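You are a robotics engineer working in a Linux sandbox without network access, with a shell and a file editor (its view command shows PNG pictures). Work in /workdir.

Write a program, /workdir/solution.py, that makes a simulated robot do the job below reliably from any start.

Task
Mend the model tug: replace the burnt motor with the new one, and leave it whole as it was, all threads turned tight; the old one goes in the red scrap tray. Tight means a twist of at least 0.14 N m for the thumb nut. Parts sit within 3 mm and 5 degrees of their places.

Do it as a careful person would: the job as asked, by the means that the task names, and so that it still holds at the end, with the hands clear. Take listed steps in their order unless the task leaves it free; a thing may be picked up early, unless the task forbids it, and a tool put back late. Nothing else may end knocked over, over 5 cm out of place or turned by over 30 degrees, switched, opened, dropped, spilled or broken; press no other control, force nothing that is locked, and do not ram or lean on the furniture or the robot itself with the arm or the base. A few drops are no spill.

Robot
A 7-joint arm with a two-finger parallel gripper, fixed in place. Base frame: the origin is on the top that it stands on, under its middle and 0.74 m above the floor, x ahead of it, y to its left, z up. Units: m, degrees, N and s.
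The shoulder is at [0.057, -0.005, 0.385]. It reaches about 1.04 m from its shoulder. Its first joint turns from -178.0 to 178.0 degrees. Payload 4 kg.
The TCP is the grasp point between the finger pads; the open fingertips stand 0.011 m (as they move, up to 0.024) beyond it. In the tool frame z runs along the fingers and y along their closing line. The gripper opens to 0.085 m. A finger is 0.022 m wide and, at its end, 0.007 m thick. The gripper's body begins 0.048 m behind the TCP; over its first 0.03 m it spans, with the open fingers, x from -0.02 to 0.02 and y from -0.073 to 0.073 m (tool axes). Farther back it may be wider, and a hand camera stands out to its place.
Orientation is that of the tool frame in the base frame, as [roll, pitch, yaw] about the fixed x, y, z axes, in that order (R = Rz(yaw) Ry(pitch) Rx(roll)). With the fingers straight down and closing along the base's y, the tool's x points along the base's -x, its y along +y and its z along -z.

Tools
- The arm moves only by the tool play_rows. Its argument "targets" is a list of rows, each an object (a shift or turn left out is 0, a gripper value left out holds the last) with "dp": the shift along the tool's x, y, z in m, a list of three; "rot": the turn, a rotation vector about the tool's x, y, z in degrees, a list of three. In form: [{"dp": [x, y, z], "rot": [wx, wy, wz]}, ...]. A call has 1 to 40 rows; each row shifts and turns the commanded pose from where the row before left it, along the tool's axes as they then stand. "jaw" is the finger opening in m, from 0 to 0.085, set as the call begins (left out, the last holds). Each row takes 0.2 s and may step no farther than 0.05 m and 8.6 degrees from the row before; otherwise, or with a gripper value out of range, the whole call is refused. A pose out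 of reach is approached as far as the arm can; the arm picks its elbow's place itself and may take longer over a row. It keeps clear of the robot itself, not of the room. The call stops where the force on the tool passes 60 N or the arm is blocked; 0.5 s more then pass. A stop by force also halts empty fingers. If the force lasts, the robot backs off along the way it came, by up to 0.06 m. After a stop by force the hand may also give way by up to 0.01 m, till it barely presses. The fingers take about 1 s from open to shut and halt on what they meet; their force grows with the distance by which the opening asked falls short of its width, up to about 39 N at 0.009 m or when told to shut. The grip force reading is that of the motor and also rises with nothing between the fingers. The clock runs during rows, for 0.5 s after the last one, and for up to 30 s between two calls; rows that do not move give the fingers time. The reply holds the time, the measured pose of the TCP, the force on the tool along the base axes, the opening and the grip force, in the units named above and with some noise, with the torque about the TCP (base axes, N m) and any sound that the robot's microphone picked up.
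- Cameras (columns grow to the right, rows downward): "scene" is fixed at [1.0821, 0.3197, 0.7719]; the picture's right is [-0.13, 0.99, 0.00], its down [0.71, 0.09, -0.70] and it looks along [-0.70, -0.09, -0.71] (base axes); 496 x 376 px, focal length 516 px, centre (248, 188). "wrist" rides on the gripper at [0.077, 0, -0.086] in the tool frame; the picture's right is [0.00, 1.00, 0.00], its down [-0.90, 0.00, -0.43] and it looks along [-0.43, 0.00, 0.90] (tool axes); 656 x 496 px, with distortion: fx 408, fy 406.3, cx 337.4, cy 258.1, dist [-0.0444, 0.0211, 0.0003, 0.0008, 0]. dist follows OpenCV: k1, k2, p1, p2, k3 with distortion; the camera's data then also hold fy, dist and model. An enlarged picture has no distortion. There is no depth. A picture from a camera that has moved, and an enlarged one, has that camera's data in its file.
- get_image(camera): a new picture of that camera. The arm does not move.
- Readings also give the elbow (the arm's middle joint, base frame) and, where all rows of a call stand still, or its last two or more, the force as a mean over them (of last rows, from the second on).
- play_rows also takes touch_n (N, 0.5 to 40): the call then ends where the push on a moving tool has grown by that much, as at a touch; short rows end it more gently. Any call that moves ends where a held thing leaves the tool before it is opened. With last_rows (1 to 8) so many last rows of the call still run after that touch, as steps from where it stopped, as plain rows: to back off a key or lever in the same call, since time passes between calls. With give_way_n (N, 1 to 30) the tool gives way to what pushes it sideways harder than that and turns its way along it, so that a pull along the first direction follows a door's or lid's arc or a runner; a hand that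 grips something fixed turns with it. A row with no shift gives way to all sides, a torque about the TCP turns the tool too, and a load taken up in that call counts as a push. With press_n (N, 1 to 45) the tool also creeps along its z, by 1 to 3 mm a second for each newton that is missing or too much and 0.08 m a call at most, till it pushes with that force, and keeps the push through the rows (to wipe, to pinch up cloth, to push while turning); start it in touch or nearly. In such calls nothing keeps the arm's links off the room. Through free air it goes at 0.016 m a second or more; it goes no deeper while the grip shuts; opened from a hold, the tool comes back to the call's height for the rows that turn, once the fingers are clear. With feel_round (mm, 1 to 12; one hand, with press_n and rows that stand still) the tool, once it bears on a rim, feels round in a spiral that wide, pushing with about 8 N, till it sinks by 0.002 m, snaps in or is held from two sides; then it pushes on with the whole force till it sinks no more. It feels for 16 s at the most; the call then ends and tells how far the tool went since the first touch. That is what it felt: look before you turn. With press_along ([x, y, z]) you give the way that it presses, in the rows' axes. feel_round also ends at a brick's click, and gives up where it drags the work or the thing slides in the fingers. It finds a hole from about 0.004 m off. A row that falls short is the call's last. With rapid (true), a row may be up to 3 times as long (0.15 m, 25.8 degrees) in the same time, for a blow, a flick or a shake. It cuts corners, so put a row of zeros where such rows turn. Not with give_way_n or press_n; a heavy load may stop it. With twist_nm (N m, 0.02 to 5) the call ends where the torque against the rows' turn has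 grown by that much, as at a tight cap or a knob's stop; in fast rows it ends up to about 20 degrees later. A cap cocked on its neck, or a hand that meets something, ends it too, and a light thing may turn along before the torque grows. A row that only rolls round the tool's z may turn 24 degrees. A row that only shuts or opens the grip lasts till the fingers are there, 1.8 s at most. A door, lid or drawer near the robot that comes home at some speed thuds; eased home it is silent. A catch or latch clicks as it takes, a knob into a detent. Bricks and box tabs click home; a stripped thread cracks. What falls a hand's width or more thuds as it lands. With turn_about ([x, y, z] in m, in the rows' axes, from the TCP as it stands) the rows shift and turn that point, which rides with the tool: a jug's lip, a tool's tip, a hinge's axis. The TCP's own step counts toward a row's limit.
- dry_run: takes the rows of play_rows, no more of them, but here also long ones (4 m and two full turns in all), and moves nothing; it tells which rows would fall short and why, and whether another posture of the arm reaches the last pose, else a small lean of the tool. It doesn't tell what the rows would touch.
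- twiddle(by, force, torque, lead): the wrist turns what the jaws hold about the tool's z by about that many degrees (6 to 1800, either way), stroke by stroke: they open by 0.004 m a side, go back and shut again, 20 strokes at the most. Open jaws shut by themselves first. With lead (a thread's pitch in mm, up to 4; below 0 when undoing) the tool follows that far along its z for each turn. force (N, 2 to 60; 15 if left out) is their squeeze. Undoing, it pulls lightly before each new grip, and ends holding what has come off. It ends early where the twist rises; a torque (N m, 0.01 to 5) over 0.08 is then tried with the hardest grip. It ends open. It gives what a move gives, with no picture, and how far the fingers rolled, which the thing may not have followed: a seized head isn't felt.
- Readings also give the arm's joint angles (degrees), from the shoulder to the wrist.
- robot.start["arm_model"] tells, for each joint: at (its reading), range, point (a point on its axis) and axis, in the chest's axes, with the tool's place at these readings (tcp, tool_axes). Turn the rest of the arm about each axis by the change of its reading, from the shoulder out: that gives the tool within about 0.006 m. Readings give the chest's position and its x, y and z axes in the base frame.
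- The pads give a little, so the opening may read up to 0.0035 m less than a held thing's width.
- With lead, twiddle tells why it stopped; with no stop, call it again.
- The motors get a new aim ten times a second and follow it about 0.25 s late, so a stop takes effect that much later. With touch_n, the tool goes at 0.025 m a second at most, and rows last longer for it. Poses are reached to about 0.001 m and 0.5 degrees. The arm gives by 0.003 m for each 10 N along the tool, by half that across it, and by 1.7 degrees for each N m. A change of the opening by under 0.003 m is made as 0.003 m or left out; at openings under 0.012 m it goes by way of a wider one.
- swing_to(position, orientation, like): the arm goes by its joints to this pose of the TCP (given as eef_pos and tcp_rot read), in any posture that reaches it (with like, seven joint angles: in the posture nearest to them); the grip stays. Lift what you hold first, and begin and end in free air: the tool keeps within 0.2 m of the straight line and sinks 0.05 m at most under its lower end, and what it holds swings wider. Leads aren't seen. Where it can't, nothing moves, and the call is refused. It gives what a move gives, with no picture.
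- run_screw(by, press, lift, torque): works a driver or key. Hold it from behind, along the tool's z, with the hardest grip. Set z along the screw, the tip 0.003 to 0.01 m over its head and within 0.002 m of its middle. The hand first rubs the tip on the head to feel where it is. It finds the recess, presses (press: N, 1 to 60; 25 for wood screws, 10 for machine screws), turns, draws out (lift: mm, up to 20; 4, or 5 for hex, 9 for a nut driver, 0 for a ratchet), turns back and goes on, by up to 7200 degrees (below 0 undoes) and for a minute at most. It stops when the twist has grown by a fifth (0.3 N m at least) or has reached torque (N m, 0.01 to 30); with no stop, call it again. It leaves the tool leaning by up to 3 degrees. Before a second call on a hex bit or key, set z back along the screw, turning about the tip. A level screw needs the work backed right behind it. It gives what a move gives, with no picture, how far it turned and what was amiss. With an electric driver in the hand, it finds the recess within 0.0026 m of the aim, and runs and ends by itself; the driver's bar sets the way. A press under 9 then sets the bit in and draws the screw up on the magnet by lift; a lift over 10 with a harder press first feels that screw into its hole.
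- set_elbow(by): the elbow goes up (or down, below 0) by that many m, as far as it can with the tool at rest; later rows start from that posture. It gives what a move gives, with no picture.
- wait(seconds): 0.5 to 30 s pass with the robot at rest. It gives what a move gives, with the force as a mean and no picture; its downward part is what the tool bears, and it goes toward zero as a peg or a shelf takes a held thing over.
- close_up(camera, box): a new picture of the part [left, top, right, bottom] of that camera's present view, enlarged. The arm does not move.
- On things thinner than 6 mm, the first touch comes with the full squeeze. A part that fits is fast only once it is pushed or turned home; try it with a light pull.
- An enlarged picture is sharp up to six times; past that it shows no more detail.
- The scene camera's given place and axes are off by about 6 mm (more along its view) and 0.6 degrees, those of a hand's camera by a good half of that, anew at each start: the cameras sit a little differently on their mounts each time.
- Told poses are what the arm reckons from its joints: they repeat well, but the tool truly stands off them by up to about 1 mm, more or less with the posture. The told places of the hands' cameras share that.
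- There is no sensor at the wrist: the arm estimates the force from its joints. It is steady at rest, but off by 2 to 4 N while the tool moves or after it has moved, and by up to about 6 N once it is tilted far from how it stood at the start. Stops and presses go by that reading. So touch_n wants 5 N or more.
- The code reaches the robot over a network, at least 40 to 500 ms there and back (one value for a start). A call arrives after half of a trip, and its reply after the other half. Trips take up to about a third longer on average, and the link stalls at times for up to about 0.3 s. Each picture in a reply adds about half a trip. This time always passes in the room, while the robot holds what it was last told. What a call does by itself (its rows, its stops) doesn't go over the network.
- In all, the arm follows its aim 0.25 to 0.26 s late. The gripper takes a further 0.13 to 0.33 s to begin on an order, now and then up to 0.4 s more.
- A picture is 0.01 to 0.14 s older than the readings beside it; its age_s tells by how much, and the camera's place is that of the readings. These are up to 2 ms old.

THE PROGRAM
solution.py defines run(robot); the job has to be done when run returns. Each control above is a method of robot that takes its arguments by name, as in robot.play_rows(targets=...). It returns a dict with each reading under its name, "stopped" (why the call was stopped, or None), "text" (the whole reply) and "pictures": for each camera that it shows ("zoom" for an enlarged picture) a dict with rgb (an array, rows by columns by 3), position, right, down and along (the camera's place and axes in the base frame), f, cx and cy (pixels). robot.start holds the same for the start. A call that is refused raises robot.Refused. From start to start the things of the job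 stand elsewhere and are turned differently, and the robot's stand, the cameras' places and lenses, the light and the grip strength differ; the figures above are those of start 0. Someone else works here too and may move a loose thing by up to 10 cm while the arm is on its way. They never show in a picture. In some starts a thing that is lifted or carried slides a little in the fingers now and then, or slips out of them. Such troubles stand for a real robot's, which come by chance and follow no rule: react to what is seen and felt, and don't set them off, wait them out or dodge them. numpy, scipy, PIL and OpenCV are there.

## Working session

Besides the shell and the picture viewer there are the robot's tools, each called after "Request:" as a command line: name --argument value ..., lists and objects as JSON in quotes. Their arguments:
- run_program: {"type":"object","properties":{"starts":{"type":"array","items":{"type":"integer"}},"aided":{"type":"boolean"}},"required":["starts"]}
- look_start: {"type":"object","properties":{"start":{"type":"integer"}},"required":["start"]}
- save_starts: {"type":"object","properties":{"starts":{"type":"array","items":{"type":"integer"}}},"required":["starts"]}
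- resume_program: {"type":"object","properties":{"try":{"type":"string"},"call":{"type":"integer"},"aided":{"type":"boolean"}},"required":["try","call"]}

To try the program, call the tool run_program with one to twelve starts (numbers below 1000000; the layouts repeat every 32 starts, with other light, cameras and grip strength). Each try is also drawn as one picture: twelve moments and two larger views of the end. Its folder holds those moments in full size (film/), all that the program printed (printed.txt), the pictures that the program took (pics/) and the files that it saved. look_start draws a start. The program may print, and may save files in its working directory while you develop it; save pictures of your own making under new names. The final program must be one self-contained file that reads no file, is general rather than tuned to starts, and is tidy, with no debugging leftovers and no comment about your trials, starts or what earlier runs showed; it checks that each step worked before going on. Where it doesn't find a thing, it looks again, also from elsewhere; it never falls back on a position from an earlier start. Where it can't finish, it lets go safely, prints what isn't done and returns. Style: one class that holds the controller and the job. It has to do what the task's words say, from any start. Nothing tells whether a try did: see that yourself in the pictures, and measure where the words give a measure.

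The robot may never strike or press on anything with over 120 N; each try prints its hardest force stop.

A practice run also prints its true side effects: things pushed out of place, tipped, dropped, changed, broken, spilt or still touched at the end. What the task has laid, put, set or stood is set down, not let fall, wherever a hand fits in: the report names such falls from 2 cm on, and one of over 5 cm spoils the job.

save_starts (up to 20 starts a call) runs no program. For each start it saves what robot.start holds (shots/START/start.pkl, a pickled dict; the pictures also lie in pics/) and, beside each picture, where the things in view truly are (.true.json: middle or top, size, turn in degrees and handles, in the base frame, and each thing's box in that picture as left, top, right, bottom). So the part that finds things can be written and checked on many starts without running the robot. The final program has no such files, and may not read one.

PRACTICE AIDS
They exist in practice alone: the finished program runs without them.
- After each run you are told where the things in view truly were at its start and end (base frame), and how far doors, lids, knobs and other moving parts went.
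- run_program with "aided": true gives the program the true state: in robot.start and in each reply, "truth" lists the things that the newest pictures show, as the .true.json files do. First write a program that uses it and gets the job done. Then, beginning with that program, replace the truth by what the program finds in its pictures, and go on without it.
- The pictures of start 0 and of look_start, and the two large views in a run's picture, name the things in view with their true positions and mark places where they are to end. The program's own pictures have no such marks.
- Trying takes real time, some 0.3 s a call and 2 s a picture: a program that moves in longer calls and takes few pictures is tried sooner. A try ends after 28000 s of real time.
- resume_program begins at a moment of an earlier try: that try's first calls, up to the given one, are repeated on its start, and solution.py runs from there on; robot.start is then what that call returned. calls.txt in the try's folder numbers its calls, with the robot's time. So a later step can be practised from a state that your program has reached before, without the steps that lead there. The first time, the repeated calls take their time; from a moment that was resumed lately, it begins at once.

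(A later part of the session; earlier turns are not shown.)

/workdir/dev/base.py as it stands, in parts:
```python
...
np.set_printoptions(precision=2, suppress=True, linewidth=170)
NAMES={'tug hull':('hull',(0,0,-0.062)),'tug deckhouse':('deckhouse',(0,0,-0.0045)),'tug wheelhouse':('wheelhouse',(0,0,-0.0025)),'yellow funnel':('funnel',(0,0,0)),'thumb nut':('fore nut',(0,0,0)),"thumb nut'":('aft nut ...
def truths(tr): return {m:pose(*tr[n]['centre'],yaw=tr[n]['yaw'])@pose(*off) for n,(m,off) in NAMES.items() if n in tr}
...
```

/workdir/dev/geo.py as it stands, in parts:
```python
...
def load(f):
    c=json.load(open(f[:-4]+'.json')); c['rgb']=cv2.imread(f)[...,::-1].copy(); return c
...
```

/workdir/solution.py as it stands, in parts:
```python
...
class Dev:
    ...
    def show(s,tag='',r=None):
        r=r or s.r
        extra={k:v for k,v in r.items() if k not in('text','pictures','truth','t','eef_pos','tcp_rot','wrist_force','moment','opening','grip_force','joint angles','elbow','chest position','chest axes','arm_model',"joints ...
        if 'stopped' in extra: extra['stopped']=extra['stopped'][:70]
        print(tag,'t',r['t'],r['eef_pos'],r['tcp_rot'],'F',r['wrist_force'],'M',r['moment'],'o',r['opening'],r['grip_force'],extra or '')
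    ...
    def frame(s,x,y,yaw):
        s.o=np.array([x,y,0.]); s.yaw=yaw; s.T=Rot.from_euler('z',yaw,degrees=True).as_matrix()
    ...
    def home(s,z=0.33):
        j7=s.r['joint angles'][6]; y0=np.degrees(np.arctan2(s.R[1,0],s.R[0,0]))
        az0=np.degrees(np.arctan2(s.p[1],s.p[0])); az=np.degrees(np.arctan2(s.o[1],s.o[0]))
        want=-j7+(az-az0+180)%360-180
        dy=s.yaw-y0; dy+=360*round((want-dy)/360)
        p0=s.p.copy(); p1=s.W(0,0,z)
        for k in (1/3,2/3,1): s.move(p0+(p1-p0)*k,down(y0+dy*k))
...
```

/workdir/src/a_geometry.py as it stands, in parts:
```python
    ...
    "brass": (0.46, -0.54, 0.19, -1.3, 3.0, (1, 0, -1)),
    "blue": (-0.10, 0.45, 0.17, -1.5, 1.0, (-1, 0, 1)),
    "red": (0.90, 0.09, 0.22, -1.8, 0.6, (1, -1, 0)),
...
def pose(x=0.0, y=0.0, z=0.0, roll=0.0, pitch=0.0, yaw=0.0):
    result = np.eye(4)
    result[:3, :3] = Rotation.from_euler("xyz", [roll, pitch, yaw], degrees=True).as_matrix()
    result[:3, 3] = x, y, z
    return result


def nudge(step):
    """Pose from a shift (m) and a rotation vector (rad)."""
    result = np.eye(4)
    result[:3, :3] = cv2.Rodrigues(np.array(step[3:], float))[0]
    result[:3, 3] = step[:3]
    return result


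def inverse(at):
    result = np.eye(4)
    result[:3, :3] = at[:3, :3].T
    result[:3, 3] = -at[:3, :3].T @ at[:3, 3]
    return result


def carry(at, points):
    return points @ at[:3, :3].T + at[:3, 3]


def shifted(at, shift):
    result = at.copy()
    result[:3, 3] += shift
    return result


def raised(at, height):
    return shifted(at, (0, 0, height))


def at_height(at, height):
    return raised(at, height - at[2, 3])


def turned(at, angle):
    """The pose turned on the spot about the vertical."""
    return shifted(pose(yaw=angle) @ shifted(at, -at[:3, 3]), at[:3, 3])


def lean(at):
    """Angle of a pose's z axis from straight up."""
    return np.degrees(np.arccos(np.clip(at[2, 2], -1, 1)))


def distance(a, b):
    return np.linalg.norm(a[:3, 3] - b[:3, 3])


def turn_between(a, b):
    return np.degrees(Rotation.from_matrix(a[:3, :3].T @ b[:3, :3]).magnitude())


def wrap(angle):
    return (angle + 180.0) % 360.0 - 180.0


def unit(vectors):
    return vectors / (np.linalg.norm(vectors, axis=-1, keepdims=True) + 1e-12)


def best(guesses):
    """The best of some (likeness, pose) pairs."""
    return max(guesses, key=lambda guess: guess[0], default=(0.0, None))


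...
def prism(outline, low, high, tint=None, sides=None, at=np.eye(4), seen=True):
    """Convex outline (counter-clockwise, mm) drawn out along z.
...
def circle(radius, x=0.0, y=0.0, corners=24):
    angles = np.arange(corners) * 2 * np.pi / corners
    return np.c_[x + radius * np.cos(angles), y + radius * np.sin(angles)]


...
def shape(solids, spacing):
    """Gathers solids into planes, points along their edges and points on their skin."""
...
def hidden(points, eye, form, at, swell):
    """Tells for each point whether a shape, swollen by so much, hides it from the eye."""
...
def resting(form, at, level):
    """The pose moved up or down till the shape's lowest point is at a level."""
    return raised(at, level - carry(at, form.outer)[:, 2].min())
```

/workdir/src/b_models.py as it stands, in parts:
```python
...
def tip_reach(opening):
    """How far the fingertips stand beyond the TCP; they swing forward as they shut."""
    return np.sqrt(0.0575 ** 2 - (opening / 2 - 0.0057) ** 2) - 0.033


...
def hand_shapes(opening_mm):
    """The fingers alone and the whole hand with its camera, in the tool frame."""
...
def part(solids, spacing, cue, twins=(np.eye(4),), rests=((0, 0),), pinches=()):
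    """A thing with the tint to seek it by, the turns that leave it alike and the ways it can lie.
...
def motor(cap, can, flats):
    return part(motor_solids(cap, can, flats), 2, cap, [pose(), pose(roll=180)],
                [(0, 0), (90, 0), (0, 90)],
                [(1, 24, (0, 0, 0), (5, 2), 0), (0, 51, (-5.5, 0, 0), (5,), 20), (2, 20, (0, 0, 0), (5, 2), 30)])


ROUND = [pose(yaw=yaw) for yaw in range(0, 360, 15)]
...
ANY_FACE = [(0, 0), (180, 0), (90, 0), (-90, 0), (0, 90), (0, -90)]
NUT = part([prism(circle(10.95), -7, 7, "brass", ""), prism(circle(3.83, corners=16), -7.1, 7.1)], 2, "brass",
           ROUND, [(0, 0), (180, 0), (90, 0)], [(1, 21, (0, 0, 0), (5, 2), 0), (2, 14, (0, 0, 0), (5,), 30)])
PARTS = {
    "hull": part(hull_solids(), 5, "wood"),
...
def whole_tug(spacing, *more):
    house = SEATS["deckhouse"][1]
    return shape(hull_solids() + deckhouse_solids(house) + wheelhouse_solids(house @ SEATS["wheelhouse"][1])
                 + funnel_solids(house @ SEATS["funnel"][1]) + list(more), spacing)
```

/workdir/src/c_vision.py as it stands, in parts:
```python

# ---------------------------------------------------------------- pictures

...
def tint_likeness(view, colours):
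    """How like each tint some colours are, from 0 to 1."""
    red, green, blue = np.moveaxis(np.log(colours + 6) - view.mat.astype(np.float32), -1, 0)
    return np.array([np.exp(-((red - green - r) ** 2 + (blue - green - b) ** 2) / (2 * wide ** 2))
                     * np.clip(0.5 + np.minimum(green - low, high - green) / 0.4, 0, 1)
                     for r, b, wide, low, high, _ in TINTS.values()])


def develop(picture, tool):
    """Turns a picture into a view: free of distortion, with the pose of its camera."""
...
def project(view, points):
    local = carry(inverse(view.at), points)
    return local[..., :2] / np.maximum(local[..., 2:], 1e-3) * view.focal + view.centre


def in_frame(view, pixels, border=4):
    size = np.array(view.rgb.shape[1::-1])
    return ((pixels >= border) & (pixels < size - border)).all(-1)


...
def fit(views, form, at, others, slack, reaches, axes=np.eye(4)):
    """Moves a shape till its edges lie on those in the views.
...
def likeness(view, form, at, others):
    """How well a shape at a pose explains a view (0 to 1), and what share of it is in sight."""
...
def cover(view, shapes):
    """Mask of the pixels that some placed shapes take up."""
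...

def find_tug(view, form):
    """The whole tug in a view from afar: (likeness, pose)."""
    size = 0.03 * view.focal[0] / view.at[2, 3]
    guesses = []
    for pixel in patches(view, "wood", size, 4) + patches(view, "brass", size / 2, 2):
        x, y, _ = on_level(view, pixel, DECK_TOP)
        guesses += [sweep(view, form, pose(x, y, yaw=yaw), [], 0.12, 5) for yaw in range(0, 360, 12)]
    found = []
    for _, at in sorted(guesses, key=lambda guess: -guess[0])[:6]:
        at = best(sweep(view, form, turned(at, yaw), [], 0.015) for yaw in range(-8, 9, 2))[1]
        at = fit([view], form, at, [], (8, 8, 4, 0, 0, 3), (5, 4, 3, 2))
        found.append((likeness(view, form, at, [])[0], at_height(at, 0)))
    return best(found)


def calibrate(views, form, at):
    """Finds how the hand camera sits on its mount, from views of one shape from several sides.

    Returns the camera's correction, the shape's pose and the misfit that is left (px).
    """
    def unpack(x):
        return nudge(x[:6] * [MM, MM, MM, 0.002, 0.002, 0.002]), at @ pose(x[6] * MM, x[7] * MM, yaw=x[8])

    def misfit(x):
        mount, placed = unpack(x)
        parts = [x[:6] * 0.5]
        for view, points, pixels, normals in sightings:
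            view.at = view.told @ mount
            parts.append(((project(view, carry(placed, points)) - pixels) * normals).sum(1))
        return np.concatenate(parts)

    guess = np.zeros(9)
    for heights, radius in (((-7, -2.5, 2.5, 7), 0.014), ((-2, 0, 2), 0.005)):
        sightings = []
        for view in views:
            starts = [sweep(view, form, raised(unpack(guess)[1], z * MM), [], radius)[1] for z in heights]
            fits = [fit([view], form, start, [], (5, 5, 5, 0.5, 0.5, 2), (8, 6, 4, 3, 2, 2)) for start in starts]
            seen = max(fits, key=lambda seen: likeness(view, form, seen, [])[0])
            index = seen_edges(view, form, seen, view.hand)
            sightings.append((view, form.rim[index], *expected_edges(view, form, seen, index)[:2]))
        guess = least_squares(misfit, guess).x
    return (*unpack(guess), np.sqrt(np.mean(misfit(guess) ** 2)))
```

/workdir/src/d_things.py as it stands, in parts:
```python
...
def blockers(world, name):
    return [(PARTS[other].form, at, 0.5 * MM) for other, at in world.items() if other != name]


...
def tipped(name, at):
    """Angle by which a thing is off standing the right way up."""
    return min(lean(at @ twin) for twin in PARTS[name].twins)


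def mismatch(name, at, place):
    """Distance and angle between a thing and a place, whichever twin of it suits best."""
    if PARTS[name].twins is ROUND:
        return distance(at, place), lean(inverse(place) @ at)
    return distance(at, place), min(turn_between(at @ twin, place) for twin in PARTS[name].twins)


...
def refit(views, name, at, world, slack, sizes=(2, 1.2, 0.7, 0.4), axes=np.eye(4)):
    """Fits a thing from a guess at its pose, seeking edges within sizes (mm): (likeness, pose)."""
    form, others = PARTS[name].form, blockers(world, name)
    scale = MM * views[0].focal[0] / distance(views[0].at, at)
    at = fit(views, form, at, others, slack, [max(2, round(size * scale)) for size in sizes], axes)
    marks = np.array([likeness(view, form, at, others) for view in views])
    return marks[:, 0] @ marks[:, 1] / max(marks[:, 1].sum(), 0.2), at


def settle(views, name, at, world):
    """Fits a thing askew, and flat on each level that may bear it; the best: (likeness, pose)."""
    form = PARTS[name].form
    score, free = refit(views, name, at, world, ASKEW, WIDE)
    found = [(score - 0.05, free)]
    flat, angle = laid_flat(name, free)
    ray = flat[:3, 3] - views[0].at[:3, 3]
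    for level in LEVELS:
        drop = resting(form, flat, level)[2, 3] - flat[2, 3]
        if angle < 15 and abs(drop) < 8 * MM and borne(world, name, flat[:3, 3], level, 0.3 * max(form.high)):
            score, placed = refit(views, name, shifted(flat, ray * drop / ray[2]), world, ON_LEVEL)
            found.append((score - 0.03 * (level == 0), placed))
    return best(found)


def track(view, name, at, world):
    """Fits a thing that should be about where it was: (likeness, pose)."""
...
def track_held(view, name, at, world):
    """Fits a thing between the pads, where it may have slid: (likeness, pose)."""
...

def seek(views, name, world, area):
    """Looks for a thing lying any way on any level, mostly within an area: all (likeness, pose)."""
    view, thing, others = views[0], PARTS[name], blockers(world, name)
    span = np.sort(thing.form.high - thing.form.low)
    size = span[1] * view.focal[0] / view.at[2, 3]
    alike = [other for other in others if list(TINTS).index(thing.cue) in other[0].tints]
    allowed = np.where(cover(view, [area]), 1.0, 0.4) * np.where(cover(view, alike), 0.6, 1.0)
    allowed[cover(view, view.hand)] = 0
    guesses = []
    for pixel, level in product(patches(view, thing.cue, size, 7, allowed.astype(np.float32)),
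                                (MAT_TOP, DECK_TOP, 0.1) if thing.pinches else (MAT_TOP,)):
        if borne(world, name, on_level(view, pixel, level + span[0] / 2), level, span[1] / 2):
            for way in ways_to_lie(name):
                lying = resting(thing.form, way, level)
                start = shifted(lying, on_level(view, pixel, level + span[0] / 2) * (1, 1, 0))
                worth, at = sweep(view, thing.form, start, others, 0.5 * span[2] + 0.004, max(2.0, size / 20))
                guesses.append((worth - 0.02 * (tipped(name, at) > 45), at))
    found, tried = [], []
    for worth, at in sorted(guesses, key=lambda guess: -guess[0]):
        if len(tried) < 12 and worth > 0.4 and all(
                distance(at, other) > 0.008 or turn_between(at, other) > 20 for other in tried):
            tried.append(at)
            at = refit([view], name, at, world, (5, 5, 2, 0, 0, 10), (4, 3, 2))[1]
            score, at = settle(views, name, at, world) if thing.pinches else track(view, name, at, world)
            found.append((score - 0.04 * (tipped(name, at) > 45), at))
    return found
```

View /workdir/view/a.png

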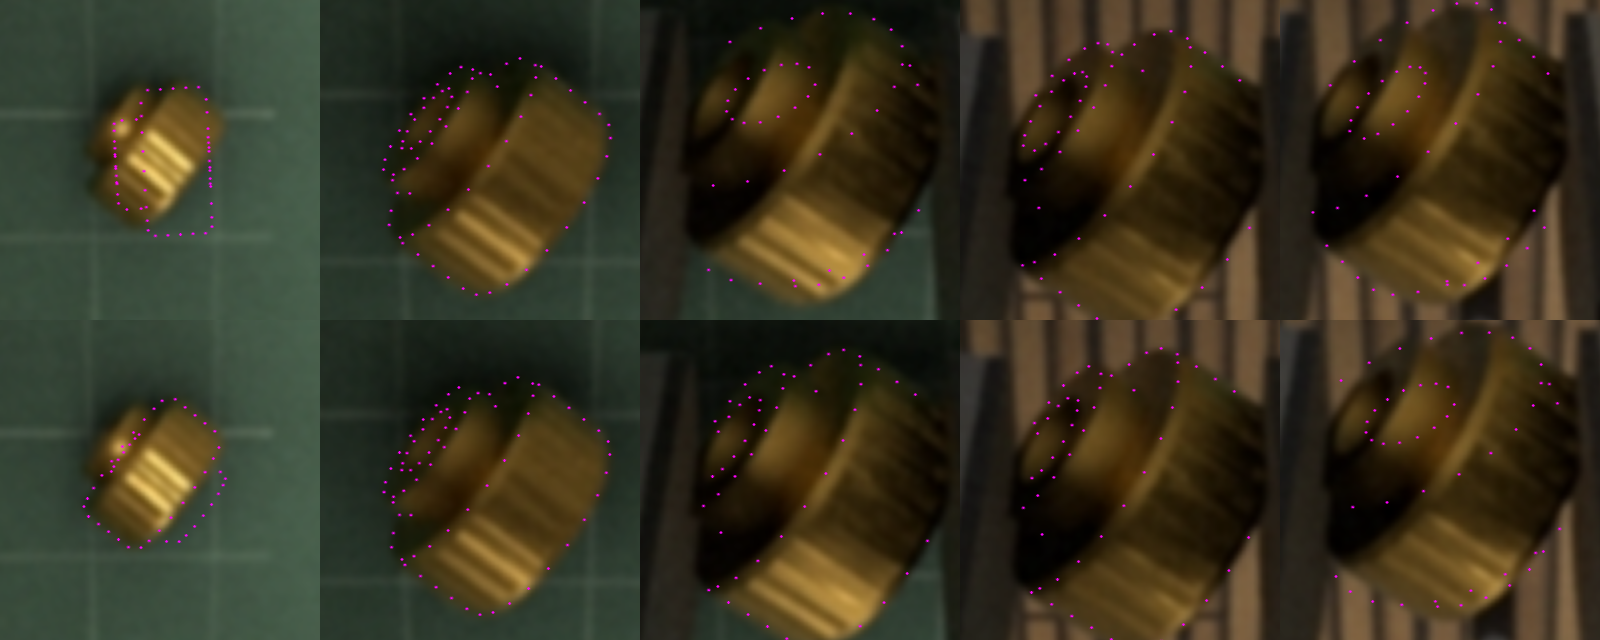

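```bash
cd /workdir && python - <<'EOF'
p='/workdir/src/b_models.py'; s=open(p).read()
a=s.index('NUT = part('); b=s.index('PARTS = {')
s=s[:a]+'''NUT = part([prism(circle(11), -2.7, 7, "brass", "knurl"), prism(circle(6.75, corners=20), -7, -2.6, "brass", "knurl"),
            prism(circle(3.85, corners=16), -7.1, 7.1)], 2, "brass", ROUND, [(0, 0), (180, 0), (90, 0)],
           [(1, 21, (0, 0, 2), (6, 3), 0), (2, 14, (0, 0, 0), (5,), 60)])
'''+s[b:]
open(p,'w').write(s)
p='/workdir/src/a_geometry.py'; s=open(p).read()
s=s.replace('''    "blue": (''','''    "knurl": (0.40, -0.54, 0.35, -2.5, 3.0, (0, 0, 0)),
    "blue": (''')
open(p,'w').write(s)
p='/workdir/src/d_things.py'; s=open(p).read()
open(p,'w').write(s)
EOF
python dev/t_track.py 020_start53 020_start44 020_start33 020_start4 | grep -E "^(held|loose|grip|pre|look)" | grep -E "nut|motor"
```

```text
grip e nut         n  4 score min 0.91 med 0.95 mean [-0.4  0.3  0.  -0.  -0.  -0. ] max [0.9 0.9 0.  0.  0.  0. ] 0.08s
grip motor         n  9 score min 0.56 med 0.63 mean [ 0.4  0.4 -0.   0.  -0.   0.2] max [1.2 1.6 0.1 0.  0.  0.4] 0.14s
grip t nut         n  4 score min 0.85 med 0.88 mean [-0.2  0.1  0.   0.  -0.  -0. ] max [0.7 1.  0.  0.  0.  0. ] 0.09s
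held e nut         n 16 score min 0.84 med 0.90 mean [ 0.   0.1  0.  -0.  -0.2 -0. ] max [0.9 0.6 0.6 0.2 0.5 0.1] 0.09s
held motor         n 33 score min 0.47 med 0.64 mean [ 0.  -0.1 -0.5 -0.   0.5  0.1] max [1.1 1.  2.7 1.2 1.5 0.4] 0.15s
held t nut         n 16 score min 0.84 med 0.88 mean [-0.  -0.1 -0.1 -0.  -0.   0. ] max [0.7 0.6 0.8 0.2 1.1 0.2] 0.09s
look e nut         n  4 score min 0.82 med 0.85 mean [ 0.2 -0.3 -1.  -4.6 -2.4 -0.1] max [ 0.4  1.6  2.7 10.7  5.2  0.3] 0.08s
look motor         n  9 score min 0.65 med 0.68 mean [ 0.3  0.2 -0.1 -0.2  0.8  0.1] max [1.4 0.7 1.1 1.5 7.1 0.8] 0.13s
look t nut         n  4 score min 0.82 med 0.82 mean [-0.  -0.2 -0.5 -2.8 -1.  -0. ] max [ 0.4  1.3  1.9 11.1  3.8  0.1] 0.08s
loose e nut        n 16 score min 0.87 med 0.92 mean [ 0.1  0.1 -0.1 -0.1 -0.2  0. ] max [0.9 0.6 0.8 0.3 0.6 0. ] 0.00s
loose motor        n 33 score min 0.50 med 0.66 mean [ 0.1 -0.1 -0.5  0.   0.6  0.1] max [1.1 1.  2.7 1.2 1.5 0.4] 0.00s
loose t nut        n 16 score min 0.86 med 0.90 mean [ 0.  -0.1 -0.1 -0.1  0.   0. ] max [0.7 0.6 0.8 0.2 1.1 0. ] 0.00s
pre e nut          n  4 score min 0.82 med 0.82 mean [-0.3  0.2 -0.   0.   0.   1.7] max [0.6 0.5 0.  0.  0.  6.6] 0.09s
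pre motor          n  9 score min 0.61 med 0.72 mean [ 0.4  0.2 -0.  -0.  -0.  -0.1] max [1.2 0.9 0.  0.  0.  0.5] 0.14s
pre t nut          n  4 score min 0.79 med 0.80 mean [-0.2  0.1 -0.   0.   0.   1.3] max [0.8 1.3 0.  0.  0.  6.2] 0.09s
```

```bash
cd /workdir && python - <<'EOF'
p='/workdir/src/d_things.py'; s=open(p).read()
s=s.replace('''    at = fit(views, form, at, others, slack, [max(2, round(size * scale)) for size in sizes], axes)
    marks = np.array([likeness(view, form, at, others) for view in views])
    return marks[:, 0] @ marks[:, 1] / max(marks[:, 1].sum(), 0.2), at
''','''    fitted = fit(views, form, at, others, slack, [max(2, round(size * scale)) for size in sizes], axes)
    if PARTS[name].twins is ROUND:
        spin = inverse(fitted) @ at
        fitted = fitted @ pose(yaw=np.degrees(np.arctan2(spin[1, 0] - spin[0, 1], spin[0, 0] + spin[1, 1])))
    marks = np.array([likeness(view, form, fitted, others) for view in views])
    return marks[:, 0] @ marks[:, 1] / max(marks[:, 1].sum(), 0.2), fitted


def in_sight(view, name, world):
    """What share of a thing a view should show."""
    return likeness(view, PARTS[name].form, world[name], blockers(world, name))[1]
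''')
s=s.replace('''    found = [(score - 0.05, free)]
''','''    propped = any(gap(form, free, other, other_at, 4 * MM) < 4 * MM for other, other_at, _ in blockers(world, name))
    found = [(score - (0.07 if propped else 0.2), free)]
''')
open(p,'w').write(s)
EOF
cat > src/e_planning.py <<'EOF'


# ---------------------------------------------------------------- planning

SHOULDER = np.array([0.06, 0.0, 0.385])
WRIST_BEHIND_TCP = 0.3095
ROBOT_STAND = shape([box(-125, 125, -130, 225, 0, 105), prism(circle(70, 60, 0, 8), 0, 450)], 15)
# The repair board that the tug stands on, the table, and the room to leave to the leaflet behind the board.
BOARD = shape([box(-380, 380, -210, 150, 0, 10)], 50)
SURROUNDINGS = shape([box(-900, 900, -900, 900, -50, 0),
                      prism([(160, 0), (420, 0), (420, 275), (352, 275)], -300, 360, at=ALONG_X)], 30)
CELL = 0.01
CELLS = np.array([[(x * CELL, y * CELL, MAT_TOP) for x in range(-36, 37)] for y in range(-24, 25)])
TILTS = (0, 8, 16, 24, 32, 39, 45, 51, 58)


def twist(tools):
    """Heading of tools that point more or less down."""
    return np.degrees(np.arctan2(tools[..., 1, 0] + tools[..., 0, 1], tools[..., 0, 0] - tools[..., 1, 1]))


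def wrist(tools):
    return tools[..., :3, 3] - WRIST_BEHIND_TCP * tools[..., :3, 2] - SHOULDER


def bearing(points):
    return np.degrees(np.arctan2(points[..., 1], points[..., 0]))


def last_joint(tools):
    """About the angle at which the arm's last joint stands for these tool poses."""
    return wrap(twist(tools) - bearing(wrist(tools)))


def strain(tools, steepest):
    """Cost of tool poses, in degrees of tilt; infinite where the arm can't get there."""
    tilt = np.degrees(np.arccos(np.clip(-tools[..., 2, 2], -1, 1)))
    reach, roll = np.linalg.norm(wrist(tools), axis=-1), abs(last_joint(tools))
    cost = (tilt + 0.1 * roll + np.maximum(roll - 150, 0)
            + 500 * (np.maximum(0.28 - reach, 0) + np.maximum(reach - 0.69, 0)))
    return np.where((tilt <= steepest) & (reach > 0.255) & (reach < 0.72), cost, np.inf)


def lowest_tip(tools, width):
    """Height of the lowest corner of the fingertips."""
    return (tools[..., 2, 3] + tip_reach(width) * tools[..., 2, 2] - 0.011 * abs(tools[..., 2, 0])
            - (width / 2 + 0.0073) * abs(tools[..., 2, 1]))


def between(start, target, joint, count):
    """Poses on the way round the arm's foot to a target; the last joint, now at joint, stays in its range."""
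    joint = joint + wrap(last_joint(start) - joint)
    turn = last_joint(target) - joint + wrap(bearing(wrist(target)) - bearing(wrist(start)))
    rest = Rotation.from_matrix((inverse(turned(start, turn)) @ target)[:3, :3]).as_rotvec()
    a, b = start[:3, 3] - SHOULDER, target[:3, 3] - SHOULDER
    swing = wrap(bearing(b) - bearing(a))
    way = []
    for share in np.arange(1, count + 1) / count:
        at = turned(start, turn * share) @ nudge(np.r_[0, 0, 0, rest * share])
        at[:3, 3] = SHOULDER + ((1 - share) * carry(pose(yaw=swing * share), a)
                                + share * carry(pose(yaw=swing * (share - 1)), b))
        way.append(at)
    return way


def rows_along(start, path, step, turn):
    """Rows that lead through some poses, in steps of at most so many metres and degrees."""
    rows = []
    for target in path:
        change = inverse(start) @ target
        shift, spin = change[:3, 3], Rotation.from_matrix(change[:3, :3]).as_rotvec()
        count = int(max(np.linalg.norm(shift) / step, np.degrees(np.linalg.norm(spin)) / turn)) + 1
        rows += [{"dp": Rotation.from_rotvec(-spin * k / count).apply(shift / count).tolist(),
                  "rot": np.degrees(spin / count).tolist()} for k in range(count)]
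        start = target
    return rows


def height_range(name, at):
    heights = carry(at, PARTS[name].form.outer)[:, 2]
    return heights.min(), heights.max()


def grips_for(name, at):
    """All ways to pinch a thing where it lies, each with the tool's pose in the thing's frame."""
    thing, floor, grips = PARTS[name], height_range(name, at)[0], []
    signs = (1,) if thing.twins is ROUND else (1, -1)
    for (axis, width, centre, bites, cost), twin, sign in product(thing.pinches, thing.twins, signs):
        across, middle = sign * (at @ twin)[:3, axis], carry(at @ twin, np.multiply(centre, MM))
        if abs(across[2]) > 0.75:
            continue
        down = unit(across * across[2] - (0, 0, 1))
        for bite, tilt, aside in product(bites, np.union1d(TILTS, np.negative(TILTS)), (0, 5)):
            ahead = Rotation.from_rotvec(across * np.radians(tilt)).apply(down)
            side = np.cross(across, ahead)
            tool = np.eye(4)
            tool[:3] = np.c_[side, across, ahead, middle + ahead * (bite * MM - tip_reach(width * MM))
                             + side * aside * MM * np.sign(side[2])]
            spared = max(0.0, floor + 1.3 * MM - lowest_tip(tool, width * MM))
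            left = bite + spared * ahead[2] / MM
            if left > -1 and (not aside or abs(tilt) > 30):
                grips.append(SimpleNamespace(at=inverse(at) @ raised(tool, spared), width=width * MM,
                                             cost=cost + 3 * (bites[0] - left) + aside))
    return grips


def mat_in_view(view, points):
    """Tells which points are seen to be bare mat."""
    pixels = project(view, points)
    inside = in_frame(view, pixels)
    u, v = np.round(pixels[inside]).astype(int).T
    inside[inside] = tint_likeness(view, view.rgb[v, u])[0] > 0.5
    return inside


def footprint(name, at, origin, size):
    """Mask of the board's cells that a thing covers; origin is the cell of the board's origin."""
    mask = np.zeros(size, np.uint8)
    cells = carry(at, PARTS[name].form.outer)[:, :2] / CELL + origin
    return cv2.fillConvexPoly(mask, cv2.convexHull(np.round(cells).astype(np.int32)), 1)


def free_spots(name, at, world, board, bare):
    """Places on the bare mat for a thing, the right way up if may be, clear of all else: (cost, pose)."""
    def room(mask):
        return CELL * cv2.distanceTransform(np.pad(mask.astype(np.uint8), 1, "edge"), cv2.DIST_L2, 5)[1:-1, 1:-1]

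    taken = sum(footprint(other, inverse(board) @ place, -CELLS[0, 0, :2] / CELL, bare.shape)
                for other, place in world.items() if other != name) > 0
    points = carry(board, CELLS)
    crowding = 1000 * (np.maximum(0.065 - room(~taken), 0) + np.maximum(0.025 - room(bare), 0))
    crowding[taken | ~bare] = 1e6
    trouble = (100 * np.linalg.norm(points[..., :2] - at[:2, 3], axis=-1)
               + 500 * np.maximum(abs(np.linalg.norm((points - SHOULDER)[..., :2], axis=-1) - 0.48) - 0.15, 0))
    spots = []
    for way in ways_to_lie(name):
        costs = trouble + cv2.dilate(crowding, footprint(name, way, (9, 9), (19, 19)))
        for _ in range(2):
            cost, _, cell, _ = cv2.minMaxLoc(costs)
            cv2.circle(costs, cell, 8, 1e6, -1)
            if cost < 1e6:
                place = resting(PARTS[name].form, board @ shifted(way, CELLS[cell[1], cell[0]]), MAT_TOP)
                askance = abs(wrap(bearing(place[:3, 0]) - bearing(place[:3, 3] - SHOULDER)))
                spots.append((cost + 3 * tipped(name, way) + 0.12 * askance * (PARTS[name].twins is not ROUND), place))
    return spots
EOF
cat > src/f_robot.py <<'EOF'


# ---------------------------------------------------------------- the robot and its job

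SURE = 0.45
PITCH = 1.0 * MM
THREAD = 6.0 * MM
STROKE = 315
NUT_WIDTH, NUT_OPENING = 21 * MM, 33 * MM
# Heights over its seat (mm) at which a part is lined up; the last is just clear of what it goes onto.
STATIONS = {"deckhouse": (60, 13), "wheelhouse": (22, 12), "funnel": (23, 13), "clamp": (32, 22),
            "new motor": (25, 15), "fore nut": (18, 8), "aft nut": (18, 8)}
DECK_BERTHS = {"fore nut": pose(0.086, 0, 0.079), "aft nut": pose(-0.086, 0, 0.079)}


class TugMender:
    """Keeps track of where every thing is, moves the arm and does the job.

    InterruptedError tells of a mishap after which a step is tried again,
    RuntimeError of one that ends the job.
    """

    def __init__(self, robot):
        self.robot = robot
        self.world = {}
        self.missing = {}
        self.held, self.load, self.width = None, {}, 0.0
        self.mount, self.board = np.eye(4), None
        self.bare = np.zeros(CELLS.shape[:2], bool)
        self.fixtures = [(ROBOT_STAND, np.eye(4))]
        self.shunned = []
        self.note(robot.start)
        self.aim = self.tool

    # ------------------------------------------------------------ the job

    def run(self):
        steps = [("find the tug, the tray and the new motor", self.survey),
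                 ("take the deckhouse off", lambda: self.move_deckhouse("aside")),
                 ("take the fore nut off", lambda: self.bring("fore nut", "aside")),
                 ("take the aft nut off", lambda: self.bring("aft nut", "aside")),
                 ("take the clamp off", lambda: self.bring("clamp", "aside")),
                 ("lay the burnt motor in the tray", lambda: self.bring("burnt motor", "tray")),
                 ("put the new motor in", lambda: self.bring("new motor", "seat")),
                 ("put the clamp back", lambda: self.bring("clamp", "seat")),
                 ("screw the fore nut on", lambda: self.screw_on("fore nut")),
                 ("screw the aft nut on", lambda: self.screw_on("aft nut")),
                 ("tighten the nuts", self.tighten_nuts),
                 ("put the deckhouse back", lambda: self.move_deckhouse("seat"))]
        for index, (_, step) in enumerate(steps):
            try:
                self.insist(step, 4)
            except (RuntimeError, self.robot.Refused) as reason:
                print(f"Stopped: {reason}. Not done:", "; ".join(words for words, _ in steps[index:]))
                break
        else:
            print("The tug is mended.")
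        self.stand_clear()

    def insist(self, step, times):
        """Tries a step till it passes without a mishap."""
        for _ in range(times):
            try:
                self.find_missing()
                return step()
            except InterruptedError as mishap:
                print(f"Trying again: {mishap}.")
        raise RuntimeError("the same step failed too often")

    def survey(self):
        """Finds the tug, sets the hand camera right by it and finds the tray and the new motor."""
        scene, tug = self.spot_tug()
        self.board = tug
        self.world = {"hull": tug}
        for name, (parent, seat) in SEATS.items():
            if name != "new motor":
                self.world[name] = self.world[parent] @ seat
        self.travel(tug @ pose(z=0.32, roll=180), 0.085)
        views = [self.look()]
        score, closer = find_tug(views[0])
        if score < 0.6:
            raise InterruptedError("the tug is not where it seemed to be")
        for yaw in (-80, 80, 0):
            self.travel(closer @ pose(z=0.215, roll=180, yaw=yaw))
            views.append(self.look())
        mount, exact, misfit = calibrate(views, closer)
        if misfit > 1.2:
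            raise InterruptedError("the views of the tug don't agree")
        self.mount, self.board = mount, exact
        self.relocate("hull", exact)
        self.fixtures += [(BOARD, exact), (SURROUNDINGS, exact)]
        self.bare = np.any([mat_in_view(view, carry(exact, CELLS)) for view in views], 0)
        scene.at = exact @ inverse(tug) @ scene.at
        for name in ("tray", "new motor"):
            at = best(guess for view in (scene, views[0]) for guess in seek([view], name, self.world, self.board))[1]
            self.missing[name] = (exact if at is None else at, {})

    def spot_tug(self):
        """A view from afar and the tug's pose in it; the arm swings aside to give other views."""
        for swing in (0, 50, -100, 150, -200):
            if swing:
                self.travel(shifted(pose(yaw=swing) @ shifted(self.aim, -SHOULDER), SHOULDER))
            for camera in ("scene", "wrist"):
                view = self.look(camera)
                score, tug = find_tug(view)
                if score > 0.6:
                    return view, tug
        raise RuntimeError("the tug is nowhere to be seen")

    def move_deckhouse(self, where):
        self.bring("deckhouse", where)
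        for name in ("wheelhouse", "funnel"):
            self.bring(name, "seat")

    def stand_clear(self):
        """Sets down what is held and lifts the open hand away."""
        try:
            if self.held:
                self.put(self.held, *self.plan(self.held, "mat")[1:])
        except (InterruptedError, RuntimeError, self.robot.Refused) as mishap:
            print(f"Setting down on the spot: {mishap}.")
        try:
            if self.held:
                self.lower(MAT_TOP, (8,))
                self.let_go(self.width + 0.012)
            self.move([at_height(self.aim, max(0.26, self.aim[2, 3]))])
        except (InterruptedError, self.robot.Refused) as mishap:
            print(f"The hand may not be clear: {mishap}.")

    # ------------------------------------------------------------ bringing things to their places

    def bring(self, name, where):
        """Gets a thing to its seat, into the tray or aside, by way of other grips where need be."""
        failures = 0
        for _ in range(14):
            try:
                if not self.held:
                    self.find_missing()
                    if self.is_at(name, where):
                        return
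                    if self.on_stud(name):
                        self.unscrew(name)
                stuck = self.held and (self.missing or failures > 1)
                grip, parent, place = self.plan(name, *(["mat"] if stuck else [where, "mat"]))
                if not self.held:
                    self.pick(name, grip)
                self.put(name, parent, place)
                failures = 0
            except InterruptedError as mishap:
                failures = failures + 1 if self.held else 0
                print(f"Trying again: {mishap}.")
        raise RuntimeError(f"the {name} would not go to its place")

    def is_at(self, name, where):
        at = self.world[name]
        if where == "tray":
            inside = carry(inverse(self.world["tray"]) @ at, PARTS[name].form.outer)
            return (abs(inside[:, :2]) < (0.058, 0.043)).all() and inside[:, 2].min() < TRAY_FLOOR + 0.004
        if where == "aside":
            berthed = name in DECK_BERTHS and distance(at, self.world["hull"] @ DECK_BERTHS[name]) < 0.012
            return tipped(name, at) < 3 and (berthed or height_range(name, at)[0] < MAT_TOP + 0.002)
        if name in STUDS:
            return self.on_stud(name)
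        off, angle = mismatch(name, at, self.seat_of(name))
        return off < 2.2 * MM and angle < 3.5

    def on_stud(self, name):
        if name not in STUDS:
            return False
        at = inverse(self.seat_of(name)) @ self.world[name]
        return np.linalg.norm(at[:2, 3]) < 3 * MM and abs(at[2, 3] - THREAD / 2) < THREAD and lean(at) < 15

    def seat_of(self, name):
        parent, seat = SEATS[name]
        return self.world[parent] @ seat

    def places(self, name, where):
        """Where a thing may be put: (cost, the thing that it is put on or None, pose on that)."""
        thing = PARTS[name]
        if where == "seat":
            parent, seat = SEATS[name]
            return [(0, parent, raised(seat, THREAD * (name in STUDS)) @ twin) for twin in thing.twins]
        if where == "tray":
            return [(abs(x) + tipped(name, way) / 2, "tray", resting(thing.form, shifted(way, (x * MM, 0, 0)), TRAY_FLOOR))
                    for way in ways_to_lie(name) for x in (0, -15, 15) if abs(way[2, 0]) < 0.5]
        if where == "aside" and name in DECK_BERTHS and self.things()[name][2, 3] > DECK_TOP:
            return [(0, "hull", DECK_BERTHS[name] @ twin) for twin in thing.twins]
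        others = {other: at for other, at in self.world.items() if other not in self.riders(name)}
        return [(cost, None, at) for cost, at in free_spots(name, self.things()[name], others, self.board, self.bare)]

    def plan(self, name, *choices):
        """The easiest grip and place for which the hand has room and reach, for the first choice that has one."""
        at = self.things()[name]
        grips = ([SimpleNamespace(at=inverse(self.load[name]), width=self.width, cost=0)] if self.held
                 else grips_for(name, at))
        tools, widths = np.array([grip.at for grip in grips]), np.array([grip.width for grip in grips])
        effort = np.array([grip.cost + self.aversion(at @ grip.at) for grip in grips]) + strain(at @ tools, 62)
        pick_opening = cache(lambda index: self.opening_for(name, at, grips[index], 0))
        for where in choices:
            places = self.places(name, where)
            if not places:
                continue
            poses = np.array([self.placed(parent, place) for _, parent, place in places])
            ends = poses[:, None] @ tools
            floors = np.array([height_range(name, place)[0] for place in poses])
            drops = np.maximum(floors[:, None] + 1.2 * MM - lowest_tip(ends, widths), 0)
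            costs = (np.array([place[0] for place in places])[:, None] + effort + 4000 * drops
                     + strain(ends, 30 if where == "seat" else 62) + 0.1 * abs(last_joint(ends) - last_joint(at @ tools)))
            costs[drops > (0.002 if where == "seat" else 0.006)] = np.inf
            looks, trials = 0, 0
            for flat in np.argsort(costs, None)[:np.isfinite(costs).sum()]:
                goal, index = divmod(flat, len(grips))
                if not self.held and not pick_opening(index):
                    continue
                looks += 1
                if self.opening_for(name, poses[goal], grips[index], drops[goal, index]) and (
                        where == "seat" or self.fits(name, poses[goal])):
                    trials += 1
                    if self.reaches([ends[goal, index]] if self.held else [at @ tools[index], ends[goal, index]]):
                        return grips[index], *places[goal][1:]
                if looks > 600 or trials > 15:
                    break
        raise RuntimeError(f"there is no way to move the {name}")

    def placed(self, parent, place):
        return self.world[parent] @ place if parent else place

    def aversion(self, tool):
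        """Extra cost of a grip like one that has failed."""
        return sum(15 for other in self.shunned if distance(tool, other) < 0.01 and turn_between(tool, other) < 20)

    def opening_for(self, name, at, grip, drop):
        """How far the hand can open round a thing at a pose and still get in and out; 0 if it can't."""
        moved = {other: at @ place for other, place in self.group(name).items()}
        others = {other: place for other, place in self.world.items() if other not in moved}
        tool = raised(at @ grip.at, drop)
        if self.has_room([(hand_shapes(round(grip.width / MM))[1], tool)], others, MM):
            for opening in np.minimum(grip.width + np.array([0.016, 0.008]), 0.085):
                hand = hand_shapes(round(opening / MM))[1]
                if self.has_room([(hand, raised(tool, up * MM)) for up in (0, 10, 25, 45, 70)], others | moved, MM):
                    return opening
        return 0.0

    def fits(self, name, at):
        others = {other: place for other, place in self.world.items() if other not in self.group(name)}
        return self.has_room([(PARTS[name].form, raised(at, 3 * MM))], others, 2 * MM)

    def has_room(self, shapes, things, margin):
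        obstacles = [(PARTS[name].form, at) for name, at in things.items()] + self.fixtures
        return all(gap(*placed, *obstacle, margin) >= margin for placed in shapes for obstacle in obstacles)

    def reaches(self, tools):
        """Asks the arm whether it gets to some poses in turn, each from above."""
        path, joint = [self.aim], self.joint
        for tool in tools:
            path += between(path[-1], raised(tool, 0.08), joint, 6) + [tool, raised(tool, 0.08)]
            joint = last_joint(tool)
        try:
            return "would fall short" not in self.robot.dry_run(targets=rows_along(self.aim, path[1:], 1.0, 170))
        except self.robot.Refused:
            return False

    def pick(self, name, grip):
        """Grips a thing and draws it out of where it sits."""
        planned = self.world[name] @ grip.at
        opening = self.opening_for(name, self.world[name], grip, 0)
        top = max(height_range(other, self.world[other])[1] for other in self.group(name))
        hover = max(0.035, top + 0.015 - lowest_tip(planned, grip.width))
        self.travel(raised(planned, hover), opening)
        view = self.look()
        if name in self.riders("hull"):
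            self.follow("hull", view)
        self.follow(name, view)
        tool = self.world[name] @ grip.at
        if distance(tool, planned) > 4 * MM or turn_between(tool, planned) > 6:
            raise InterruptedError(f"the {name} has moved")
        self.shunned.append(tool)
        self.align(raised(tool, hover))
        if self.lower(tool[2, 3], (10, 10)) > 1.5 * MM:
            self.lose(name)
            raise InterruptedError(f"the fingers met something beside the {name}")
        self.align(tool)
        self.set_jaw(0.0)
        if abs(self.opening - grip.width) > 2.5 * MM:
            self.set_jaw(opening)
            self.lose(name)
            raise InterruptedError(f"the fingers did not close on the {name}")
        score, at = track(self.look(), name, self.world[name], self.world)
        if score > SURE:
            self.relocate(name, at)
        self.take_up(name)
        if self.lift(0.015, 14):
            self.lower(tool[2, 3], (14,))
            self.let_go(opening)
            raise InterruptedError(f"the {name} does not come up")
        self.shunned.pop()

    def put(self, name, parent, place):
        """Lines the held thing up, sets it down by feel, lets go and sees where it stands."""
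        seated = parent == SEATS[name][0] and distance(place, SEATS[name][1]) < 0.01
        stations = np.multiply(STATIONS[name] if seated else (25,), MM)

        def tool(height):
            return raised(self.placed(parent, place), height) @ inverse(self.load[name])

        self.travel(tool(stations[0]))
        for height in stations:
            if self.lower(tool(height)[2, 3], (8, 8)) > 2 * MM:
                raise InterruptedError(f"the {name} met something on its way in")
            view = self.look()
            if parent and in_sight(view, parent, self.things()) > 0.2:
                self.follow(parent, view)
            if not self.follow_load(view) and seated:
                raise InterruptedError(f"the {name} can't be made out between the fingers")
            self.align(tool(height), 3 if seated else 1)
        floor = height_range(name, self.placed(parent, place))[0]
        drop = max(0.0, floor - lowest_tip(tool(0), self.width))
        short = self.lower(tool(drop)[2, 3], (8, 20) if seated else (7, 7), 0.004)
        if short > (1.8 if seated else 5) * MM:
            self.bare &= np.linalg.norm(carry(self.board, CELLS) - tool(0)[:3, 3], axis=-1) > 0.05
            raise InterruptedError(f"the {name} stops {short / MM:.0f} mm short of its place")
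        grip = SimpleNamespace(at=inverse(self.load[name]), width=self.width)
        self.let_go(self.opening_for(name, self.placed(parent, place), grip, drop + MM) or self.width + 0.008)
        self.relocate(name, self.placed(parent, place))
        top = max(height_range(other, self.world[other])[1] for other in self.group(name))
        self.move([raised(self.aim, max(0.035, top + 0.015 - lowest_tip(self.aim, self.width)))])
        view = self.look()
        if parent:
            self.follow(parent, view)
        for other in self.group(name):
            self.follow(other, view)

    def take_up(self, name):
        self.load = {other: inverse(self.tool) @ self.world.pop(other) for other in self.group(name)}
        self.held, self.width = name, self.opening

    def let_go(self, opening):
        self.world, self.held, self.load = self.things(), None, {}
        self.set_jaw(min(opening, 0.085))

    # ------------------------------------------------------------ the nuts

    def over_nut(self, name, height, yaw):
        """The tool's pose for turning a nut that stands so high on its stud."""
        x, y, z = self.seat_of(name)[:3, 3]
        return pose(x, y, z + height - 2 * MM + tip_reach(NUT_WIDTH), roll=180, yaw=yaw)

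    def see_nut(self, name):
        """Measures the hull anew, and how far up its stud a nut stands."""
        view = self.look()
        self.follow("hull", view)
        score, at = best(refit([view], name, raised(self.seat_of(name), z * MM), self.world, (0.2, 0.2, 2, 0, 0, 0))
                         for z in (0, 2, 4, 6))
        if score < SURE:
            self.lose(name)
            raise InterruptedError(f"the {name} is not on its stud")
        self.world[name] = at
        return at[2, 3] - self.seat_of(name)[2, 3]

    def straddle_nut(self, name, joint):
        """Brings the open fingers down round a nut, with the last joint at an angle."""
        yaw = bearing(self.seat_of(name)[:3, 3] - SHOULDER) + joint
        self.travel(self.over_nut(name, 0.035, yaw), NUT_OPENING)
        height = self.see_nut(name)
        self.align(self.over_nut(name, 0.035, yaw), 1)
        if self.lower(self.over_nut(name, height, yaw)[2, 3], (10, 10)) > 2 * MM:
            raise InterruptedError(f"the fingers met something beside the {name}")
        return height

    def grip_nut(self, name, height, joint, press):
        """Winds the open hand to an angle of the last joint, shuts it on a nut and bears down with press (N).

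        Returns the nut's height, as reckoned from the turns so far unless the picture tells otherwise.
        """
        self.roll(self.joint - joint)
        seen = self.see_nut(name)
        height = np.clip(height, seen - 0.7 * MM, seen + 0.7 * MM)
        self.align(self.over_nut(name, height, twist(self.aim)), 2)
        self.set_jaw(0.0)
        if abs(self.opening - NUT_WIDTH) > 2.5 * MM:
            self.set_jaw(NUT_OPENING)
            raise InterruptedError(f"the fingers did not close on the {name}")
        if press:
            self.move([raised(self.aim, -0.3 * MM * press)])
        return height

    def release_nut(self, press):
        if press:
            self.move([raised(self.aim, 0.3 * MM * press)], jaw=NUT_OPENING)
        self.set_jaw(NUT_OPENING)

    def unscrew(self, name):
        """Turns a nut off its stud and ends holding it."""
        self.straddle_nut(name, -STROKE / 2)
        height = 0.0
        for _ in range(14):
            press = 10 if height < 0.5 * MM else 0
            height = self.grip_nut(name, height, -STROKE / 2, press) + STROKE / 360 * PITCH
            self.roll(-STROKE, PITCH)
            self.world[name] = raised(self.seat_of(name), min(height, THREAD))
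            if height > THREAD + 0.1 * MM:
                level = self.tool[2, 3]
                self.take_up(name)
                if not self.lift(0.008, 7):
                    return
                self.lower(level, (10,))
                self.let_go(NUT_OPENING)
            self.release_nut(press)
        raise RuntimeError(f"the {name} does not come off")

    def screw_on(self, name):
        """Sets a nut on its stud and runs it down till it is nearly home."""
        self.bring(name, "seat")
        height = self.straddle_nut(name, STROKE / 2)
        height = THREAD if height > THREAD - MM else height
        for _ in range(11):
            if height < 0.5 * MM:
                return
            height = self.grip_nut(name, height, STROKE / 2, 5)
            angle = np.clip(45 * ((height - 0.3 * MM) / PITCH * 8 // 1), 0, STROKE)
            self.roll(angle, PITCH, twist_nm=0.3)
            height -= (STROKE / 2 - self.joint) / 360 * PITCH
            self.release_nut(5)
        self.bring(name, "aside")
        raise InterruptedError(f"the {name} does not take the thread")

    def tighten_nuts(self):
        """Tightens the nuts by turns till one is found tight already, since the clamp rocks on the motor."""
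        for visit, name in enumerate(["aft nut", "fore nut"] * 4):
            if self.tighten(name) <= 60 and visit > 1:
                return
        raise RuntimeError("the nuts don't stay tight")

    def tighten(self, name):
        """Turns a nut in small steps till it stands against twice the twist asked for; returns the angle."""
        height = self.straddle_nut(name, STROKE / 2)
        for stroke in range(3):
            self.grip_nut(name, height, STROKE / 2, 10)
            narrowest, before = self.opening, 0.0
            for angle in range(15, STROKE + 1, 15):
                self.roll(15, PITCH)
                prised, torque = self.opening - narrowest, self.reply["moment"][2]
                if prised > 0.7 * MM or torque > 0.3 and (before > 0.3 or prised > 0.3 * MM):
                    self.release_nut(10)
                    return stroke * STROKE + angle
                narrowest, before = min(narrowest, self.opening), torque
            self.release_nut(10)
        raise RuntimeError(f"the {name} turns without getting tight")

    # ------------------------------------------------------------ knowing where things are

    def things(self):
        return self.world | {name: self.tool @ at for name, at in self.load.items()}

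    def riders(self, name):
        """The things that move along with the hull or the deckhouse."""
        things = self.things()
        if name == "hull":
            aboard = {other: (inverse(things[name]) @ at)[:3, 3] for other, at in self.world.items()}
            return [other for other, (x, y, z) in aboard.items() if abs(x) < 0.14 and abs(y) < 0.05 and z > 0.06]
        return [other for other, (parent, seat) in SEATS.items()
                if parent == name and other in things and distance(things[other], things[name] @ seat) < 0.008]

    def group(self, name):
        """A thing and its riders, with their poses in its frame."""
        things = self.things()
        return {other: inverse(things[name]) @ things[other] for other in [name] + self.riders(name)}

    def relocate(self, name, at):
        self.world.update({other: at @ place for other, place in self.group(name).items()})

    def lose(self, name):
        group = self.group(name)
        self.missing[name] = (self.world[name], group)
        for other in group:
            del self.world[other]

    def look(self, camera="wrist"):
        view = develop(self.note(self.robot.get_image(camera=camera))["pictures"][camera], self.tool)
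        if camera == "wrist":
            view.at = view.told @ self.mount
            view.hand = [(hand_shapes(round(self.opening / MM))[0], self.tool, 1.5 * MM)]
        return view

    def look_at(self, point, away, joint):
        """A view of a point from about so far away, with the last joint near an angle."""
        yaw = bearing(point - SHOULDER)
        tools = [pose(*point, 0, tilt, yaw) @ pose(roll=180, yaw=wrap(joint + more)) @ pose(z=-away - back)
                 for tilt, more, back in product(range(-30, 31, 10), range(-120, 121, 30), (0, 0.04, 0.08))]
        costs = [strain(tool, 35) + 0.4 * abs(wrap(last_joint(tool) - joint)) + 500 * np.linalg.norm(tool[:3, 3] - point)
                 + 40 * any(hidden(point[None], carry(tool, HAND_CAMERA), *placed)[0]
                            for placed in blockers(self.world, None)) for tool in tools]
        for index in np.argsort(costs)[:40]:
            if self.has_room([(hand_shapes(85)[1], tools[index])], self.world, 0.015) and self.reaches([tools[index]]):
                self.travel(tools[index], 0.085)
                break
        return self.look()

    def follow(self, name, view):
        """Measures anew a thing that should be about where it was."""
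        score, at = track(view, name, self.world[name], self.things())
        if score < SURE:
            self.lose(name)
            raise InterruptedError(f"the {name} is not where it was")
        self.relocate(name, at)

    def follow_load(self, view):
        score, at = track_held(view, self.held, self.tool @ self.load[self.held], self.things())
        if score > SURE - 0.05:
            self.load = {other: inverse(self.tool) @ at @ place for other, place in self.group(self.held).items()}
        return score > SURE - 0.05

    def find_missing(self):
        for _ in range(12):
            if not self.missing:
                return
            self.locate(next(iter(self.missing)))
        raise RuntimeError("things keep going astray")

    def locate(self, name):
        """Seeks a thing where it last was, then all over the board, and makes sure of it from two sides."""
        last, group = self.missing[name]
        points = [at_height(last, min(last[2, 3], 0.05))[:3, 3]]
        points += [carry(self.board, np.array([x, y, 0.03])) for x in (0, -0.26, 0.26) for y in (-0.12, 0.08)]
        size = np.linalg.norm(PARTS[name].form.high)
        mistakes = []
        for joint, point in product((0, 130, -130), points):
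            score, at = best(guess for guess in self.sightings([self.look_at(point, 0.2, joint)], name, self.board)
                             if all(distance(guess[1], wrong) > 0.015 for wrong in mistakes))
            if score < SURE - 0.1:
                continue
            mistakes.append(at)
            views = [self.look_at(at[:3, 3], 0.06 + size, joint + turn) for turn in (50, -50)]
            score, at = best(self.sightings(views, name, at) + self.sightings(views[::-1], name, at))
            if score > SURE:
                del self.missing[name]
                self.world.update({other: at @ place for other, place in (group | {name: np.eye(4)}).items()})
                return self.review(views, name)
        raise RuntimeError(f"the {name} is nowhere to be seen")

    def sightings(self, views, name, near):
        found = seek(views, name, self.world, near)
        if name in SEATS and SEATS[name][0] in self.world:
            found.append(refit(views, name, self.seat_of(name), self.world, (1, 1, 0, 0, 0, 2)))
        return found

    def review(self, views, found):
        """Checks the other things that some views should show."""
        for name in list(self.world):
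            if name in self.world and name != found:
                view = max(views, key=lambda view: in_sight(view, name, self.world))
                if in_sight(view, name, self.world) > 0.5:
                    score, at = track(view, name, self.world[name], self.world)
                    if score < SURE - 0.05:
                        self.lose(name)
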